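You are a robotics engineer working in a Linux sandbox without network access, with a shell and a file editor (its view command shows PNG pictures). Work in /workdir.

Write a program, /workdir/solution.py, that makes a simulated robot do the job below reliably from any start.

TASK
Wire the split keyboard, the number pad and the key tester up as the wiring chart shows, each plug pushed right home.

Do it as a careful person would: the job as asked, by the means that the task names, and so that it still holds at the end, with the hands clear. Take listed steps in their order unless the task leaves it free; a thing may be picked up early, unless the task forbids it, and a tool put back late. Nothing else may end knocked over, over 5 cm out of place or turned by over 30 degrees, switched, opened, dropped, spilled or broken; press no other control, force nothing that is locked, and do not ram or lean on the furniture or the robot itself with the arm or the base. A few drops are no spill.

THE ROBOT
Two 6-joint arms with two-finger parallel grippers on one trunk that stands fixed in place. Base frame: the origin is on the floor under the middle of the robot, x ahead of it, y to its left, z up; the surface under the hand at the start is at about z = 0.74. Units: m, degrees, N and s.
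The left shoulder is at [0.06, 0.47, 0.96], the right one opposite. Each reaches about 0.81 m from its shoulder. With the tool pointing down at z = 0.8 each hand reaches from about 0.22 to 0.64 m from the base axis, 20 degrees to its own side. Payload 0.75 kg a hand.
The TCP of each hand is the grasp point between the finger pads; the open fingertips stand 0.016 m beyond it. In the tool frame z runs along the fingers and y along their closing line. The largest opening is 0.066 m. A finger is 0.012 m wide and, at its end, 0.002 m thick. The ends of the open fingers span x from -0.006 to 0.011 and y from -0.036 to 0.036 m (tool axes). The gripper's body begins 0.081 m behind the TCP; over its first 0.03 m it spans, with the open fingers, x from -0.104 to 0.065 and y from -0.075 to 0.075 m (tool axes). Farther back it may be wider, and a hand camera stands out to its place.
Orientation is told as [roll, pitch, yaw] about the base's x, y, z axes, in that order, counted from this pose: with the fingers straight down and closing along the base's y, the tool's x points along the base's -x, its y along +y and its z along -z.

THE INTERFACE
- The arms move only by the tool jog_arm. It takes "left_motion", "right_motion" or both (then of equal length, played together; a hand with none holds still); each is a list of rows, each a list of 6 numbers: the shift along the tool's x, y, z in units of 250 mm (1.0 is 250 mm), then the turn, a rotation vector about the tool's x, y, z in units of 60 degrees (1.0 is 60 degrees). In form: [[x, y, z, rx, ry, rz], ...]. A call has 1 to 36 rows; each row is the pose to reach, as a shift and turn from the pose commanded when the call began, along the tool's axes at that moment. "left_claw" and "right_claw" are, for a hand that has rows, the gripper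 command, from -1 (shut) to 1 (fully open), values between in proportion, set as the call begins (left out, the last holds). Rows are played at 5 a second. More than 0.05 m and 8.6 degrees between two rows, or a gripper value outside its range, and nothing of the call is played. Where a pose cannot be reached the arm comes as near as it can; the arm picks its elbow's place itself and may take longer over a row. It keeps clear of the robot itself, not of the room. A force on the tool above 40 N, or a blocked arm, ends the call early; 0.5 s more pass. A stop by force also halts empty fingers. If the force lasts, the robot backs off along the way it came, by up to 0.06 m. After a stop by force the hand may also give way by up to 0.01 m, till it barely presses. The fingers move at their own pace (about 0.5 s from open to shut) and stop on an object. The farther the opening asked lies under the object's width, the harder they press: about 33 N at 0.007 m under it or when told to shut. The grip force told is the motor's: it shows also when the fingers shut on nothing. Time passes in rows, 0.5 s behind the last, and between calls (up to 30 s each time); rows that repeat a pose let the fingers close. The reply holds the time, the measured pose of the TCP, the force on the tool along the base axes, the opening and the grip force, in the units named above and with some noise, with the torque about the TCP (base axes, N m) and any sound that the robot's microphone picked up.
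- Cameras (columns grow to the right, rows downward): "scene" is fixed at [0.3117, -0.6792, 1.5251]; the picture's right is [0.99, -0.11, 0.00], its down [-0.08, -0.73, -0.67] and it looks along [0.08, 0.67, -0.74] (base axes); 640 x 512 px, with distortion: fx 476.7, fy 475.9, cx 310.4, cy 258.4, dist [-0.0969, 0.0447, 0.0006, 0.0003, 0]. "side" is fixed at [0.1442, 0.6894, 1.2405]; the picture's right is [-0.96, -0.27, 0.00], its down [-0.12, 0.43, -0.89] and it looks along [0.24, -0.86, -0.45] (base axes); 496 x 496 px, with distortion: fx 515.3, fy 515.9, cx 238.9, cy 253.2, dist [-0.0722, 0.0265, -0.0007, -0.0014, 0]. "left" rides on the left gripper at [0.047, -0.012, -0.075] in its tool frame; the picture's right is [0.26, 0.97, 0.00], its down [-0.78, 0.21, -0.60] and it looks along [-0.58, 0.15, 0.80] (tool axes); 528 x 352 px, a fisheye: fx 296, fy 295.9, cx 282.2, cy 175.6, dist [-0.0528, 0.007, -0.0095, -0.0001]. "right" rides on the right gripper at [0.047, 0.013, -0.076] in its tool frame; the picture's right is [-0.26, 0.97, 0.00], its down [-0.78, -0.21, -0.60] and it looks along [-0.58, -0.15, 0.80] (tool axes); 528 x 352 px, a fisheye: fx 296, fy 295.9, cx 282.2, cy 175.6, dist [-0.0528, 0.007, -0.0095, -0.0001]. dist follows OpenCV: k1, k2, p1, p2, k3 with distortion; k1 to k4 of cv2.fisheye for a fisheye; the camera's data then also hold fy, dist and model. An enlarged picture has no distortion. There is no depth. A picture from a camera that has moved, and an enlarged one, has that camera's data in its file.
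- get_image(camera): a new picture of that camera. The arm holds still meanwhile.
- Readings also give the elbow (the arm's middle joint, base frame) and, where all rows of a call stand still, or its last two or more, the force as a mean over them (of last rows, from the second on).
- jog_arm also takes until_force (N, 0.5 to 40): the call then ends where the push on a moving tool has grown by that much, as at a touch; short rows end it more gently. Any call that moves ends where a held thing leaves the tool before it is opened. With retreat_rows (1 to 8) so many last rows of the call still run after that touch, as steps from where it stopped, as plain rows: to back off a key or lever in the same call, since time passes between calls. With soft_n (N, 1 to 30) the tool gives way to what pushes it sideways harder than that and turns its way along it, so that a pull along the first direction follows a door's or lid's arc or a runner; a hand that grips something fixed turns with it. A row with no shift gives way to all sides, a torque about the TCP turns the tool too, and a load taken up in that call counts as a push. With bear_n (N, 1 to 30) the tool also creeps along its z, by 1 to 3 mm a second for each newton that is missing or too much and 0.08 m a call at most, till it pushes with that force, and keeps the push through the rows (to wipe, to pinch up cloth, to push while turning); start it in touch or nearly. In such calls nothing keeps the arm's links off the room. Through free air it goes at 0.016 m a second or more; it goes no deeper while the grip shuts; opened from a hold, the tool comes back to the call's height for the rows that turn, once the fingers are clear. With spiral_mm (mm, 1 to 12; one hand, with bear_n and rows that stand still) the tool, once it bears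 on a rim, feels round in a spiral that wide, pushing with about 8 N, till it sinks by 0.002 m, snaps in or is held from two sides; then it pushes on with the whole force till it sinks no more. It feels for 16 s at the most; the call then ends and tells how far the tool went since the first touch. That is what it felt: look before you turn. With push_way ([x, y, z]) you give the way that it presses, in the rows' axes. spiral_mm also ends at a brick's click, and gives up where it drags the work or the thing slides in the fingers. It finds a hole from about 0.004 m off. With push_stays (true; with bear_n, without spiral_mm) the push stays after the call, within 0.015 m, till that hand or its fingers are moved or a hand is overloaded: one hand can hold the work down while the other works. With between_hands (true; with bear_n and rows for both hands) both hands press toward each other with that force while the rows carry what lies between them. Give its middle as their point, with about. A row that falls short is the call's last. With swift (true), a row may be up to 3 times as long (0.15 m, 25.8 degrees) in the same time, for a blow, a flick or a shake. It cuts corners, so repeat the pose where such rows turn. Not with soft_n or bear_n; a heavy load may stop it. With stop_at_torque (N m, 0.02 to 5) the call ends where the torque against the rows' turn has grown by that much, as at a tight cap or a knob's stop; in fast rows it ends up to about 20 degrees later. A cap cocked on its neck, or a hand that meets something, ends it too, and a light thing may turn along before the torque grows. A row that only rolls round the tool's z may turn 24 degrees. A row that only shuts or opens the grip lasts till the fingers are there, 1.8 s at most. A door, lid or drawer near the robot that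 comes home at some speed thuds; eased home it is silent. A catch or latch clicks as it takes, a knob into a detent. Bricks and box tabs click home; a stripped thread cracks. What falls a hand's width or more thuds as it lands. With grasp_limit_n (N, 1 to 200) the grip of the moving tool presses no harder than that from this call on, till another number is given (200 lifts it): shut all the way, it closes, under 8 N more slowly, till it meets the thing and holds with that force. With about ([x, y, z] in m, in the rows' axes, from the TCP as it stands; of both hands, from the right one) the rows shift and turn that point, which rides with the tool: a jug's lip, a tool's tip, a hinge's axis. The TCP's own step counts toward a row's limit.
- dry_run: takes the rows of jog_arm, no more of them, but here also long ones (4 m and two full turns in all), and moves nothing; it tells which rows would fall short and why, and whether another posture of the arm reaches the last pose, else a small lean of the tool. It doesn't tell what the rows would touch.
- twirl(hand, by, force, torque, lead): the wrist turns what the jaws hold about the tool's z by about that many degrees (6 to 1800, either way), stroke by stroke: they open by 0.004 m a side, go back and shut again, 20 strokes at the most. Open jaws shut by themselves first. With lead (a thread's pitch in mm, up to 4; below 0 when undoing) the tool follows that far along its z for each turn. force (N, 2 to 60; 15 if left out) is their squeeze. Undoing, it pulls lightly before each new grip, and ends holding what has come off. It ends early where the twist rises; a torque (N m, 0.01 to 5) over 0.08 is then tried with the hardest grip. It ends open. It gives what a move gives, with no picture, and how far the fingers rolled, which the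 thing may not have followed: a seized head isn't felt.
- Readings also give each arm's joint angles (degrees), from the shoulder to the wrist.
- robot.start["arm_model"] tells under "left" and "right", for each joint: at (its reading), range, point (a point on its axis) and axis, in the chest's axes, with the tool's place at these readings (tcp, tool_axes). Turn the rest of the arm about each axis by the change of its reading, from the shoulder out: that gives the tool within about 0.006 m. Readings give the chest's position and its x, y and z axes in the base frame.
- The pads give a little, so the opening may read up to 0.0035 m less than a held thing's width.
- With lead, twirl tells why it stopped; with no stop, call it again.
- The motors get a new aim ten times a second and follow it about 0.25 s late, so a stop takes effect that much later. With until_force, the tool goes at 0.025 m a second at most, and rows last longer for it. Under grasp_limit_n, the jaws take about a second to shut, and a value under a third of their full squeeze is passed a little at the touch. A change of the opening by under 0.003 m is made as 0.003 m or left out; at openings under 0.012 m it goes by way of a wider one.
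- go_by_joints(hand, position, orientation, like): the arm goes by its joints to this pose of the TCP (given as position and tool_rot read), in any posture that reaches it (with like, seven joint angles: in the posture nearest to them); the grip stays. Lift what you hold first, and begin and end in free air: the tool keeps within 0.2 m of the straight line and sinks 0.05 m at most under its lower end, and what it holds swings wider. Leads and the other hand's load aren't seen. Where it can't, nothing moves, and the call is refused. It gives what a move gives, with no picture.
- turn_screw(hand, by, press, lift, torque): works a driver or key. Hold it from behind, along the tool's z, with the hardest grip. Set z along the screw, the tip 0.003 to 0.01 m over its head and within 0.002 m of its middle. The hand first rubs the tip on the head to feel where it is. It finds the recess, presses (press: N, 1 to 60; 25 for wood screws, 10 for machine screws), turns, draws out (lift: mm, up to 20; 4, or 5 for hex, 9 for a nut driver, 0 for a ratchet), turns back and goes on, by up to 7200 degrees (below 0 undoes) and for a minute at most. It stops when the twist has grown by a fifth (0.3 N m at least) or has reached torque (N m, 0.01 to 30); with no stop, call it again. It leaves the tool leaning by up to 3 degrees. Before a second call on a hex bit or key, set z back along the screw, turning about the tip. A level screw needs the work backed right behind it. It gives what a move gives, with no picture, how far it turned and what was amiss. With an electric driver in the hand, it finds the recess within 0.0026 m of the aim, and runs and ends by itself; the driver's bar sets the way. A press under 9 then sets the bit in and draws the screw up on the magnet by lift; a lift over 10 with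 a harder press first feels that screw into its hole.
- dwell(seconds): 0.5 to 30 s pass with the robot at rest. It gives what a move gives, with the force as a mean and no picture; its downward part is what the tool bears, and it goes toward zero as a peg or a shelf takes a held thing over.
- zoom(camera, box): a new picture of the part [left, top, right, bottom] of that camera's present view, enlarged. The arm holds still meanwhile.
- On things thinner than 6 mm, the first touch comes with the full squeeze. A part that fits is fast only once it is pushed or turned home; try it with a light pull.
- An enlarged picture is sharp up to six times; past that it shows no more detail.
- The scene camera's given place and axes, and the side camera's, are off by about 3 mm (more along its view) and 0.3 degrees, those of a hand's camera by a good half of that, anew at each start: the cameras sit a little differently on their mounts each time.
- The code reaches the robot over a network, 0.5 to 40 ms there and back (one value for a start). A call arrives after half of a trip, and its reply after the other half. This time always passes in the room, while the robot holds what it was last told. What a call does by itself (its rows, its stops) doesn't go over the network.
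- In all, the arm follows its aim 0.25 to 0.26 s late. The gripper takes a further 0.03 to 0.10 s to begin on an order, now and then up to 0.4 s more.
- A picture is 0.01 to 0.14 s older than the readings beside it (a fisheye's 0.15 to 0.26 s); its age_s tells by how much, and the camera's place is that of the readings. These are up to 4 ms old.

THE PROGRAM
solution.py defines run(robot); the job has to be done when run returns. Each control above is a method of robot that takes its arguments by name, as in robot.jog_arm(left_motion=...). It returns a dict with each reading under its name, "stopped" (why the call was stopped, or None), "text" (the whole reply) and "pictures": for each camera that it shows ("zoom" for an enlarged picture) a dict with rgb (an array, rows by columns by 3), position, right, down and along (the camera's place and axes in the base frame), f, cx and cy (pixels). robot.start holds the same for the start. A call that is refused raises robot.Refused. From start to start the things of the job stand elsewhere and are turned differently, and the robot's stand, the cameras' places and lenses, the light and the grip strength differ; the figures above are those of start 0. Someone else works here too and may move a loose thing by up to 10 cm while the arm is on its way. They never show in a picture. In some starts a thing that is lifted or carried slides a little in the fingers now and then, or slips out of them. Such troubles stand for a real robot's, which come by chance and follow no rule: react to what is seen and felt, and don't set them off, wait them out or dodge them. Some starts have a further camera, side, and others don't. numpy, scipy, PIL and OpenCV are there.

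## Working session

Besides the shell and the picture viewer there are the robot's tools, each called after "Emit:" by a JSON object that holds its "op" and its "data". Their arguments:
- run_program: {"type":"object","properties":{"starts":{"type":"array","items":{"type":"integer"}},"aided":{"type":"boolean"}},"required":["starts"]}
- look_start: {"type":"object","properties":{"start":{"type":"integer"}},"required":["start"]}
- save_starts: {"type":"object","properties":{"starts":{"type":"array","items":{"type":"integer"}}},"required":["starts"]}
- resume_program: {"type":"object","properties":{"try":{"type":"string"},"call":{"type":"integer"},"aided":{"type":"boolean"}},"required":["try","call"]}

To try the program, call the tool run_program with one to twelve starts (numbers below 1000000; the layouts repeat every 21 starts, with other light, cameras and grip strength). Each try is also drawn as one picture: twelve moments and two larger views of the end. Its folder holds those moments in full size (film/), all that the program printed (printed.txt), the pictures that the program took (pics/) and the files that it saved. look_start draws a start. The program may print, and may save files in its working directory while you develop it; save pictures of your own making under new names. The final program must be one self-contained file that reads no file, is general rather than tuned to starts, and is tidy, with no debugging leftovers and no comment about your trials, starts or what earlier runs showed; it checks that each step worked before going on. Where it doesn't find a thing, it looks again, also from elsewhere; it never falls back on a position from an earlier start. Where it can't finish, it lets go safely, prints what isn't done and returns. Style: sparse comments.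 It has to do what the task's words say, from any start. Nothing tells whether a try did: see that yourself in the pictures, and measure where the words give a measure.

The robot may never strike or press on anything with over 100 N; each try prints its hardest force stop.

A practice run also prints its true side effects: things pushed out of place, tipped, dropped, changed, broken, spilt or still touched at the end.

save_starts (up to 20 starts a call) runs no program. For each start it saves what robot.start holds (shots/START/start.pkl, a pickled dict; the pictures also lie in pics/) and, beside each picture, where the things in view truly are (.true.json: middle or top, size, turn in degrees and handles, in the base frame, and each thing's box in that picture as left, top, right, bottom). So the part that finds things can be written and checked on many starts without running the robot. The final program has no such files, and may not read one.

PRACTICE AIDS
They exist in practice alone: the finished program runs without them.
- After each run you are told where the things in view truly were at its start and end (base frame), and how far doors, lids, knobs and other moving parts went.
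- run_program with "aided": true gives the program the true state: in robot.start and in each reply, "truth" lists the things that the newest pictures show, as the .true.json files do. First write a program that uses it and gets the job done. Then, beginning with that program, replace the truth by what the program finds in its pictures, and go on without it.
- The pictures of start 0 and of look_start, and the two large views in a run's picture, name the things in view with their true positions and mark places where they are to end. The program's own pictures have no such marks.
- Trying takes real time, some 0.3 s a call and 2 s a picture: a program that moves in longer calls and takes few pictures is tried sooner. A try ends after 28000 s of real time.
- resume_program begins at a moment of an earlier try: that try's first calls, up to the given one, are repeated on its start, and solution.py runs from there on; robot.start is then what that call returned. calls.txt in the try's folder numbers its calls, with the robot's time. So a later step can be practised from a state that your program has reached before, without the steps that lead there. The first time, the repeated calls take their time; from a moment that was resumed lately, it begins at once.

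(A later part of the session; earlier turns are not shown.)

Emit:
{"op": "run_program", "data": {"starts": [67,76,78,63,77,95], "aided": true}}

```text
start 67: the program ran to its end; ended at 727 s after 585 calls; force stops 0; side effects: none; picture: runs/039_start67/film.png
truly, at the start (base frame, m): red cable middle [0.362, 0.124, 0.744]; red plug middle [0.395, 0.218, 0.745], turned -57.0 degrees; red plug middle [0.477, 0.145, 0.745], turned -56.0 degrees; yellow cable middle [0.371, 0.113, 0.743]; yellow plug middle [0.473, 0.168, 0.744], turned -85.0 degrees; yellow plug middle [0.453, 0.071, 0.745], turned -80.0 degrees; blue cable middle [0.312, -0.022, 0.742]; blue plug middle [0.435, 0.037, 0.744], turned -109.0 degrees; blue plug middle [0.387, -0.146, 0.744], turned -108.0 degrees; green cable middle [0.35, -0.275, 0.743]; green plug middle [0.455, -0.246, 0.745], turned -102.0 degrees; green plug middle [0.435, -0.343, 0.745], turned -102.0 degrees; main keyboard half middle [0.579, -0.104, 0.761], turned -85.0 degrees; number pad middle [0.598, 0.036, 0.761], turned -90.0 degrees; second keyboard half middle [0.579, -0.276, 0.761], turned -90.0 degrees; key tester middle [0.581, 0.167, 0.767], turned -93.0 degrees
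truly, at the end (base frame, m): red cable middle [0.443, 0.253, 0.754]; red plug middle [0.536, 0.3, 0.768], turned -90.0 degrees; red plug middle [0.536, 0.206, 0.768], turned -90.0 degrees; yellow cable middle [0.442, 0.083, 0.751]; yellow plug middle [0.536, 0.123, 0.768], turned -90.0 degrees; yellow plug middle [0.534, 0.038, 0.755], turned -90.0 degrees; blue cable middle [0.436, 0.047, 0.751]; blue plug middle [0.536, 0.165, 0.768], turned -90.0 degrees; blue plug middle [0.534, -0.07, 0.755], turned -90.0 degrees; green cable middle [0.442, -0.189, 0.747]; green plug middle [0.538, -0.144, 0.755], turned -90.0 degrees; green plug middle [0.538, -0.236, 0.755], turned -90.0 degrees; power pack middle [0.599, 0.3, 0.773], turned -90.0 degrees; second keyboard half middle [0.599, -0.276, 0.761], turned -90.0 degrees; key tester middle [0.599, 0.164, 0.767], turned -90.0 degrees; main keyboard half middle [0.599, -0.104, 0.761], turned -90.0 degrees

start 76: the program ran to its end; ended at 806 s after 633 calls; force stops 0; side effects: none; picture: runs/039_start76/film.png
truly, at the start (base frame, m): red cable middle [0.313, 0.247, 0.742]; red plug middle [0.41, 0.29, 0.745], turned -94.0 degrees; red plug middle [0.403, 0.19, 0.745], turned -94.0 degrees; yellow cable middle [0.37, 0.181, 0.744]; yellow plug middle [0.474, 0.205, 0.744], turned -105.0 degrees; yellow plug middle [0.446, 0.109, 0.744], turned -105.0 degrees; blue cable middle [0.347, -0.065, 0.743]; blue plug middle [0.413, 0.066, 0.744], turned -66.0 degrees; blue plug middle [0.474, -0.112, 0.744], turned -67.0 degrees; green cable middle [0.323, -0.149, 0.743]; green plug middle [0.432, -0.176, 0.745], turned -128.0 degrees; green plug middle [0.366, -0.242, 0.745], turned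 -126.0 degrees; main keyboard half middle [0.582, -0.048, 0.761], turned -86.0 degrees; second keyboard half middle [0.586, -0.207, 0.761], turned -93.0 degrees; number pad middle [0.598, 0.086, 0.761], turned -90.0 degrees; key tester middle [0.581, 0.217, 0.767], turned -95.0 degrees
truly, at the end (base frame, m): red cable middle [0.442, 0.296, 0.754]; red plug middle [0.536, 0.336, 0.768], turned -89.0 degrees; red plug middle [0.536, 0.256, 0.768], turned -90.0 degrees; yellow cable middle [0.444, 0.137, 0.752]; yellow plug middle [0.536, 0.172, 0.768], turned -90.0 degrees; yellow plug middle [0.535, 0.086, 0.755], turned -90.0 degrees; blue cable middle [0.433, 0.104, 0.749]; blue plug middle [0.536, 0.214, 0.768], turned -90.0 degrees; blue plug middle [0.535, -0.013, 0.755], turned -90.0 degrees; green cable middle [0.442, -0.127, 0.747]; green plug middle [0.538, -0.088, 0.755], turned -90.0 degrees; green plug middle [0.538, -0.168, 0.755], turned -90.0 degrees; power pack middle [0.599, 0.337, 0.773], turned -89.0 degrees; key tester middle [0.599, 0.214, 0.767], turned -90.0 degrees; second keyboard half middle [0.599, -0.209, 0.761], turned -90.0 degrees

start 78: the program ran to its end; ended at 1335 s after 1004 calls; force stops 1, the hardest at 40 N; side effects: none; picture: runs/039_start78/film.png
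truly, at the start (base frame, m): red cable middle [0.365, 0.399, 0.743]; red plug middle [0.465, 0.437, 0.745], turned -97.0 degrees; red plug middle [0.453, 0.338, 0.745], turned -97.0 degrees; yellow cable middle [0.391, 0.268, 0.743]; yellow plug middle [0.497, 0.269, 0.744], turned -118.0 degrees; yellow plug middle [0.45, 0.18, 0.744], turned -118.0 degrees; blue cable middle [0.366, 0.005, 0.743]; blue plug middle [0.461, 0.11, 0.744], turned -84.0 degrees; blue plug middle [0.48, -0.078, 0.744], turned -84.0 degrees; green cable middle [0.348, -0.035, 0.743]; green plug middle [0.456, -0.025, 0.745], turned -112.0 degrees; green plug middle [0.419, -0.118, 0.745], turned -112.0 degrees; main keyboard half middle [0.57, -0.005, 0.761], turned -89.0 degrees; second keyboard half middle [0.58, -0.174, 0.761], turned -91.0 degrees; key tester middle [0.593, 0.267, 0.767], turned -90.0 degrees; power pack middle [0.589, 0.393, 0.773], turned -93.0 degrees
truly, at the end (base frame, m): red cable middle [0.443, 0.351, 0.754]; red plug middle [0.536, 0.393, 0.768], turned -90.0 degrees; red plug middle [0.536, 0.309, 0.768], turned -90.0 degrees; yellow cable middle [0.443, 0.173, 0.752]; yellow plug middle [0.536, 0.225, 0.768], turned -90.0 degrees; yellow plug middle [0.535, 0.121, 0.755], turned -90.0 degrees; blue cable middle [0.437, 0.149, 0.749]; blue plug middle [0.536, 0.267, 0.768], turned -90.0 degrees; blue plug middle [0.535, 0.028, 0.755], turned -90.0 degrees; green cable middle [0.442, -0.089, 0.747]; green plug middle [0.538, -0.047, 0.755], turned -90.0 degrees; green plug middle [0.538, -0.134, 0.755], turned -90.0 degrees; power pack middle [0.599, 0.393, 0.773], turned -90.0 degrees; key tester middle [0.599, 0.267, 0.767], turned -90.0 degrees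; second keyboard half middle [0.599, -0.174, 0.761], turned -90.0 degrees; number pad middle [0.599, 0.121, 0.761], turned -90.0 degrees

start 63: the program ran to its end; ended at 1333 s after 1014 calls; force stops 0; side effects: none; picture: runs/039_start63/film.png
truly, at the start (base frame, m): red cable middle [0.319, 0.101, 0.743]; red plug middle [0.41, 0.156, 0.745], turned -87.0 degrees; red plug middle [0.416, 0.056, 0.745], turned -87.0 degrees; yellow cable middle [0.321, 0.167, 0.744]; yellow plug middle [0.424, 0.196, 0.744], turned -102.0 degrees; yellow plug middle [0.402, 0.099, 0.744], turned -102.0 degrees; blue cable middle [0.277, -0.125, 0.742]; blue plug middle [0.374, -0.021, 0.744], turned -85.0 degrees; blue plug middle [0.391, -0.21, 0.744], turned -84.0 degrees; green cable middle [0.319, -0.365, 0.743]; green plug middle [0.396, -0.289, 0.745], turned -73.0 degrees; green plug middle [0.426, -0.384, 0.745], turned -73.0 degrees; main keyboard half middle [0.535, -0.157, 0.761], turned -93.0 degrees; second keyboard half middle [0.53, -0.317, 0.761], turned -90.0 degrees; key tester middle [0.538, 0.128, 0.767], turned -93.0 degrees; number pad middle [0.528, -0.015, 0.761], turned -96.0 degrees
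truly, at the end (base frame, m): red cable middle [0.411, 0.172, 0.761]; red plug middle [0.486, 0.249, 0.768], turned -90.0 degrees; red plug middle [0.486, 0.169, 0.768], turned -90.0 degrees; yellow cable middle [0.401, 0.046, 0.752]; yellow plug middle [0.486, 0.085, 0.768], turned -90.0 degrees; yellow plug middle [0.485, -0.015, 0.755], turned -89.0 degrees; blue cable middle [0.39, -0.008, 0.748]; blue plug middle [0.486, 0.127, 0.768], turned -90.0 degrees; blue plug middle [0.485, -0.123, 0.755], turned -90.0 degrees; green cable middle [0.392, -0.237, 0.747]; green plug middle [0.488, -0.198, 0.755], turned -90.0 degrees; green plug middle [0.488, -0.278, 0.755], turned -90.0 degrees; second keyboard half middle [0.549, -0.318, 0.761], turned -90.0 degrees; power pack middle [0.549, 0.249, 0.773], turned -90.0 degrees; main keyboard half middle [0.549, -0.158, 0.761], turned -90.0 degrees; key tester middle [0.549, 0.127, 0.767], turned -90.0 degrees

start 77: the program ran to its end; ended at 792 s after 626 calls; force stops 0; side effects: none; picture: runs/039_start77/film.png
truly, at the start (base frame, m): red cable middle [0.344, 0.296, 0.743]; red plug middle [0.429, 0.361, 0.745], turned -81.0 degrees; red plug middle [0.445, 0.262, 0.745], turned -81.0 degrees; yellow cable middle [0.387, 0.164, 0.743]; yellow plug middle [0.483, 0.21, 0.744], turned -92.0 degrees; yellow plug middle [0.478, 0.11, 0.744], turned -92.0 degrees; blue cable middle [0.36, 0.075, 0.743]; blue plug middle [0.477, 0.158, 0.744], turned -96.0 degrees; blue plug middle [0.454, -0.03, 0.744], turned -96.0 degrees; green cable middle [0.353, -0.184, 0.743]; green plug middle [0.41, -0.091, 0.745], turned -59.0 degrees; green plug middle [0.461, -0.176, 0.745], turned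 -59.0 degrees; power pack middle [0.591, 0.355, 0.773], turned -83.0 degrees; key tester middle [0.589, 0.232, 0.767], turned -85.0 degrees; number pad middle [0.573, 0.096, 0.761], turned -89.0 degrees; main keyboard half middle [0.571, -0.045, 0.761], turned -86.0 degrees
truly, at the end (base frame, m): red cable middle [0.443, 0.317, 0.754]; red plug middle [0.536, 0.359, 0.768], turned -90.0 degrees; red plug middle [0.536, 0.276, 0.768], turned -90.0 degrees; yellow cable middle [0.444, 0.137, 0.751]; yellow plug middle [0.536, 0.192, 0.768], turned -90.0 degrees; yellow plug middle [0.535, 0.095, 0.755], turned -90.0 degrees; blue cable middle [0.434, 0.118, 0.75]; blue plug middle [0.536, 0.234, 0.768], turned -90.0 degrees; blue plug middle [0.534, -0.01, 0.755], turned -91.0 degrees; green cable middle [0.442, -0.126, 0.747]; green plug middle [0.538, -0.084, 0.755], turned -90.0 degrees; green plug middle [0.538, -0.166, 0.755], turned -90.0 degrees; power pack middle [0.599, 0.359, 0.773], turned -90.0 degrees; key tester middle [0.599, 0.234, 0.767], turned -90.0 degrees; second keyboard half middle [0.599, -0.206, 0.761], turned -90.0 degrees

start 95: the program ran to its end; ended at 820 s after 694 calls; force stops 0; side effects: none; picture: runs/039_start95/film.png
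truly, at the start (base frame, m): red cable middle [0.311, 0.266, 0.743]; red plug middle [0.409, 0.309, 0.745], turned -94.0 degrees; red plug middle [0.401, 0.209, 0.745], turned -94.0 degrees; yellow cable middle [0.31, 0.151, 0.744]; yellow plug middle [0.415, 0.169, 0.744], turned -112.0 degrees; yellow plug middle [0.381, 0.07, 0.744], turned -108.0 degrees; blue cable middle [0.265, 0.011, 0.742]; blue plug middle [0.363, 0.12, 0.744], turned -83.0 degrees; blue plug middle [0.377, -0.072, 0.744], turned -85.0 degrees; green cable middle [0.332, -0.282, 0.743]; green plug middle [0.427, -0.229, 0.745], turned -88.0 degrees; green plug middle [0.43, -0.329, 0.745], turned -88.0 degrees; main keyboard half middle [0.548, -0.103, 0.761], turned -90.0 degrees; second keyboard half middle [0.536, -0.272, 0.761], turned -100.0 degrees; key tester middle [0.539, 0.187, 0.767], turned -87.0 degrees; number pad middle [0.547, 0.056, 0.761], turned -88.0 degrees
truly, at the end (base frame, m): red cable middle [0.392, 0.267, 0.754]; red plug middle [0.486, 0.304, 0.768], turned -90.0 degrees; red plug middle [0.486, 0.229, 0.768], turned -90.0 degrees; yellow cable middle [0.392, 0.1, 0.752]; yellow plug middle [0.486, 0.145, 0.768], turned -90.0 degrees; yellow plug middle [0.485, 0.057, 0.755], turned -90.0 degrees; blue cable middle [0.39, 0.059, 0.749]; blue plug middle [0.486, 0.187, 0.768], turned -90.0 degrees; blue plug middle [0.485, -0.069, 0.755], turned -90.0 degrees; green cable middle [0.392, -0.19, 0.747]; green plug middle [0.488, -0.144, 0.755], turned -90.0 degrees; green plug middle [0.488, -0.238, 0.755], turned -90.0 degrees; power pack middle [0.549, 0.304, 0.773], turned -90.0 degrees; second keyboard half middle [0.549, -0.278, 0.761], turned -90.0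 degrees; key tester middle [0.549, 0.187, 0.767], turned -90.0 degrees; main keyboard half middle [0.549, -0.104, 0.761], turned -90.0 degrees
```

```bash
cd /workdir; ls; ls work | head -100; wc -l src/*.py; python3 work/sum.py 039
```

```text
pics
runs
shots
solution.py
src
start0
work
base.py
build.sh
cal1.py
cal2.py
cal3.py
cal4.py
cal5.py
cal6.py
cal7.py
cal8.py
crop.py
d1.py
d2.py
d3.py
d4.py
d5.py
d6.py
d7.py
d8.py
dev.py
e.py
e1.py
e2.py
e3.py
e4.py
e5.py
ed.py
exp.py
final.py
fing.pk
hands.jpg
k1.py
kin.py
lib.py
m.py
match.py
o1.txt
o2.txt
s1.py
s2.py
s3.py
s4.py
s5.py
s6.py
scenes0.jpg
scenes1.jpg
scenes2.jpg
scenes3.jpg
sheet.py
show.py
solution_030.py
src_013
src_017
src_019
src_021
src_023
src_025
src_029
src_030
src_037
src_039
sum.py
sum.sh
sw_024_start37.pk
sw_025_start101.pk
sw_025_start102.pk
sw_025_start103.pk
sw_025_start104.pk
sw_025_start105.pk
sw_025_start106.pk
sw_025_start107.pk
sw_025_start108.pk
sw_026_start109.pk
sw_026_start110.pk
sw_026_start111.pk
sw_026_start112.pk
sw_026_start113.pk
sw_026_start114.pk
sw_026_start115.pk
sw_026_start116.pk
sw_026_start117.pk
sw_026_start118.pk
sw_026_start119.pk
sw_026_start120.pk
sw_032_start217.pk
sw_038_start46.pk
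t.py
t1.py
t2.py
t3.py
t4.py
t5.py
t6.py
t7.py
t_ask.py
t_ask2.py
t_ask3.py
t_caught.py
t_cord.py
t_cr2.py
  183 src/10_geometry.py
  135 src/20_sockets.py
  259 src/30_plugs.py
   17 src/35_chart.py
  170 src/40_arm.py
   65 src/50_rig.py
 1063 src/60_job.py
 1892 total
== 039_start63
26 number pad USB (412,98|-9) 2.74 left -32 1.8 g11.9 e4 P18 c-0.1
43 power pack OUT (417,155|4) 2.50 left -16 0.0 land+6/0 g9.7 e2 P21 c0.2
65 main half USB (407,-219|3) 2.62 right -16 0.0 g11.9 e3 P18 c-0.2
88 main half LINK (403,-287|15) 2.63 right -8 0.3 g9.0 e2 P21 c0.1
106 second half LINK (435,-385|-35) 2.60 right -16 0.0 g9.0 e2 P24 c-0.0
124 key tester POWER (433,41|-41) 2.10 left -16 0.0 land-30/1 g9.7 e3 P18 c0.3
138 key tester USB 2 (471,287|84) 2.40 left 0 inf DRAG(y) !!the yellow cord cannot be taken
144 key tester USB 2 (470,287|84) 2.11 left 0 inf DRAG(y) !!the yellow cord cannot be taken
158 key tester USB 2 (472,282|83) 1.60 left 0 inf DRAG(y) !!the yellow cord cannot be taken
172 key tester USB 2 (471,287|83) 1.50 left 0 inf DRAG(y) !!the yellow cord cannot be taken
186 key tester USB 1 (382,-28|2) 2.62 left -16 0.0 g14.8 e2 P18 c0.0
204 key tester USB 2 (475,284|84) 2.21 left 0 inf DRAG(y) !!the yellow cord cannot be taken
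209 key tester USB 2 (473,289|83) 2.11 left 0 inf DRAG(y) !!the yellow cord cannot be taken
223 key tester USB 2 (475,284|84) 1.56 left 0 inf DRAG(y) !!the yellow cord cannot be taken
237 key tester USB 2 (350,347|-90) 1.37 left -20 0.0 land+12/168 g0.0 !!the yellow plug was not gripped cleanly
253 key tester USB 2 (492,302|37) 1.43 left 0 inf DRAG(y) !!the yellow cord cannot be taken
267 key tester USB 2 (487,296|123) 1.27 left 0 inf SHIFT(y 0 -16 T) !!the yellow plug does not show from near by
283 key tester USB 2 (360,361|-89) 1.36 left -20 0.0 DRAG(y) !!the yellow cord cannot be taken
297 key tester USB 2 (478,304|84) 1.18 left 0 inf SHIFT(y 0 -16 T) land+6/0 roll-53/26 g14.8 lay(375,143|40)
301 key tester USB 2 (376,166|63) 2.16 left -12 0.0 land+12/0 roll58/21 g14.8 e3 P18 c-0.1 c0.7 c0.7 c0.2 c0.0 c-0.1 c-0.0 c-0.2 c0.0 c0.0
323 again power pack OUT 0.6892123897857217 g9.7 e3 P30(miss [9.5, 1.2, 0.1]) c0.1 c0.1 c0.3 c0.0 c-0.1 c-0.0 c-0.2 c0.1 c-0.0
== 039_start67
26 power pack OUT (396,228|32) 2.71 left -16 0.0 g10.0 e2 P21 c0.3
40 key tester POWER (486,145|-25) 2.56 left -16 0.0 g10.0 e2 P24 c0.3
55 key tester USB 2 (484,176|3) 2.68 left -16 0.0 g15.0 e4 P18 c0.0
71 number pad USB (483,75|8) 2.67 left -24 0.0 SHIFT(y 0 -16 F) g12.1 lay(472,-16|-40)
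77 main half USB (391,-144|-19) 2.61 right -16 0.0 g12.1 e3 P21 c-0.2
92 key tester USB 1 (463,34|-28) 2.53 left -16 0.0 g15.0 e3 P21 c-0.0
106 number pad USB (469,-11|-36) 2.65 left -24 0.0 g12.1 e6 P21 c0.1
123 main half LINK (459,-245|-12) 2.67 right -16 0.0 g9.0 e2 P21 c0.1
135 second half LINK (447,-347|-50) 2.44 right -16 0.0 g9.0 e2 P21 c0.1 c0.3 c0.4 c-0.1 c-0.0 c0.1 c-0.2 c0.1 c0.1
== 039_start76
30 key tester USB 2 (482,194|-16) 2.60 left -16 0.0 SHIFT(y 0 -16 F) g15.0 lay(454,150|0)
36 power pack OUT (424,287|-4) 2.67 left -8 0.3 g9.9 e2 P18 c0.3
51 key tester POWER (412,184|-51) 2.52 left -12 0.1 g9.9 e3 P21 c0.2
72 number pad USB (459,110|13) 2.58 left -16 0.0 g12.0 e4 P18 c-0.1
96 key tester USB 2 (479,175|12) 2.56 left -16 0.0 g14.8 e3 P18 c-0.0
110 main half LINK (439,-176|-35) 2.50 right -16 0.0 g8.9 e2 P18 c0.1
129 main half USB (486,-107|21) 2.43 right -32 1.5 g12.0 e4 P18 c0.0
143 key tester USB 1 (423,70|3) 2.54 left -16 0.0 g15.0 e3 P18 c-0.1
157 second half LINK (374,-249|-65) 2.60 right -16 0.0 g8.9 e2 P21 c0.0 c0.3 c0.2 c-0.1 c-0.1 c-0.1 c-0.0 c0.0 c0.1
== 039_start77
30 number pad USB (482,125|4) 2.73 left -16 0.0 g11.9 e5 P18 c0.0
53 key tester USB 2 (504,214|2) 2.62 left -16 0.0 g14.8 e3 P18 c-0.0
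68 key tester POWER (464,256|13) 2.62 left -16 0.0 g9.7 e3 P18 c0.2
88 power pack OUT (442,364|27) 2.61 left -16 0.1 g9.7 e3 P18 c0.3
109 key tester USB 1 (505,132|-2) 2.66 left -16 0.0 g15.1 e3 P18 c-0.1
123 main half USB (474,-50|-24) 2.62 right -32 0.0 g11.5 e4 P18 c-0.0
145 second half LINK (464,-168|29) 2.62 right -16 0.0 g8.6 e1 P21 c0.2
164 main half LINK (421,-85|31) 2.60 right -16 0.0 g8.6 e2 P18 c0.3 c0.3 c0.2 c-0.1 c-0.0 c0.0 c-0.1 c0.3 c0.2
== 039_start78
 <STOP@18 40N>
32 key tester USB 2 (503,259|-26) 2.65 left -12 0.1 land-30/1018 !!the yellow plug lies under a cable
46 key tester POWER (465,333|-5) 2.31 left -8 0.6 land-18/91 g9.9 e5 P24 c0.1
68 power pack OUT (479,438|20) 2.49 left -8 0.4 land-12/0 g9.9 e2 P18 c0.1 <STOP@82  the arm was blocked; > !!the hand was stopped on its way
93 number pad USB (456,152|-26) 2.63 left -16 0.1 land-6/2 g12.2 !!a cord hangs on the yellow plug lay(474,31|0)
109 second half LINK (424,-117|-20) 2.66 right -16 0.0 g9.1 e2 P21 c0.2
128 main half LINK (467,-23|13) 2.17 right -24 0.0 g9.1 e2 P21 c0.3
149 key tester USB 2 (495,241|30) 2.71 left -20 0.0 DRAG(y) g0.0 g0.0 g2.7
163 key tester USB 1 (476,120|5) 1.97 left -16 0.0 land+0/174 g14.8 e4 P18 c-0.1
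178 key tester USB 2 (528,175|-102) 2.32 left 0 inf DRAG(y) g2.3
190 main half USB (478,-75|-62) 2.25 left -28 0.4 g12.2 e2 P14 c-0.2
202 number pad USB (458,155|-24) 2.61 left -16 0.5 g12.2 !!a cord hangs on the yellow plug lay(490,88|0)
210 key tester USB 2 (483,232|3) 2.63 left -16 0.2 land+12/74 g15.2 <STOP@213  the held thing left t> !!the yellow plug slipped out
214 key tester USB 2 (481,231|1) 2.59 left -12 0.0 land+6/0 g14.8 e3 P14 c-0.2
227 number pad USB (487,86|-1) 2.60 left -12 0.0 land-18/31 g12.2 !!a cord hangs on the yellow plug lay(490,131|0)
235 number pad USB (493,141|2) 2.60 left -16 0.0 land-24/252 !!the yellow plug lies under a cable
240 number pad USB (492,138|2) 2.54 left -20 0.0 DRAG(y) g0.0 g0.0 g2.7
246 number pad USB (483,46|-19) 2.59 left -20 0.0 g12.2 e3 P18 c-0.2 c0.0 c0.1 c0.6 c0.6 c-0.2 c-0.2 c-0.1 c0.4 c0.3
266 again key tester USB 1 0.616352310445326 c0.6 c0.6 !!the blue plug does not show from near by
271 again key tester USB 1 0.6250865855664276 g14.8 e3 P30(miss [9.4, 2.7, 0.4]) c-0.1 c0.0 c0.1 c-0.1 c-0.2 c-0.2 c-0.1 c0.3 c0.3
== 039_start95
26 power pack OUT (417,299|-5) 2.61 left -8 0.3 g9.9 e2 P21 c0.2
41 key tester POWER (413,211|-16) 2.64 left -12 0.1 g9.9 e4 P21 c0.2
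58 main half USB (388,-67|1) 2.37 right -16 0.0 g12.0 <STOP@70  the arm was blocked (> <STOP@70  the arm was blocked (> e4 P30(miss [1.2, -1.6, -0.5]) MISS <STOP@78  the arm was blocked (> <STOP@78  the arm was blocked (> e7 P27(miss [2.7, -0.3, 0.0]) c? c? c? c?
83 again main half USB 3.771289308197181 g12.0 e7 P24 c-0.2
91 key tester USB 2 (431,164|-22) 2.58 left -16 0.0 SHIFT(y 0 -16 F) g15.0 lay(428,228|0)
98 key tester USB 1 (382,129|4) 2.67 left -16 0.0 g15.0 e3 P21 c-0.0
114 number pad USB (406,71|-31) 2.58 left -16 0.0 g12.0 e4 P18 c-0.1
130 key tester USB 2 (425,220|30) 2.45 left -16 0.0 land-18/0 g14.7 e4 P18 c-0.1
144 main half LINK (437,-236|-1) 2.43 right -16 0.0 g8.7 e2 P30(miss [12.3, -0.3, -0.8]) c2.0 c1.9
156 again main half LINK 1.9324673149343672 g9.0 <STOP@159  the arm was blocked; > e2 P30(miss [13.5, 0.2, 0.0]) c0.1
162 second half LINK (443,-332|-33) 2.48 right -16 0.0 down[1.2, 0.8, 5.3] g9.0 e1 P30(miss [12.0, -1.3, -0.8]) c2.4 c2.3
173 again second half LINK 2.356577464641054 g8.7 e1 P14 c0.0 c0.2 c0.3 c-0.1 c-0.1 c-0.1 c-0.1 c0.1 c0.1
```

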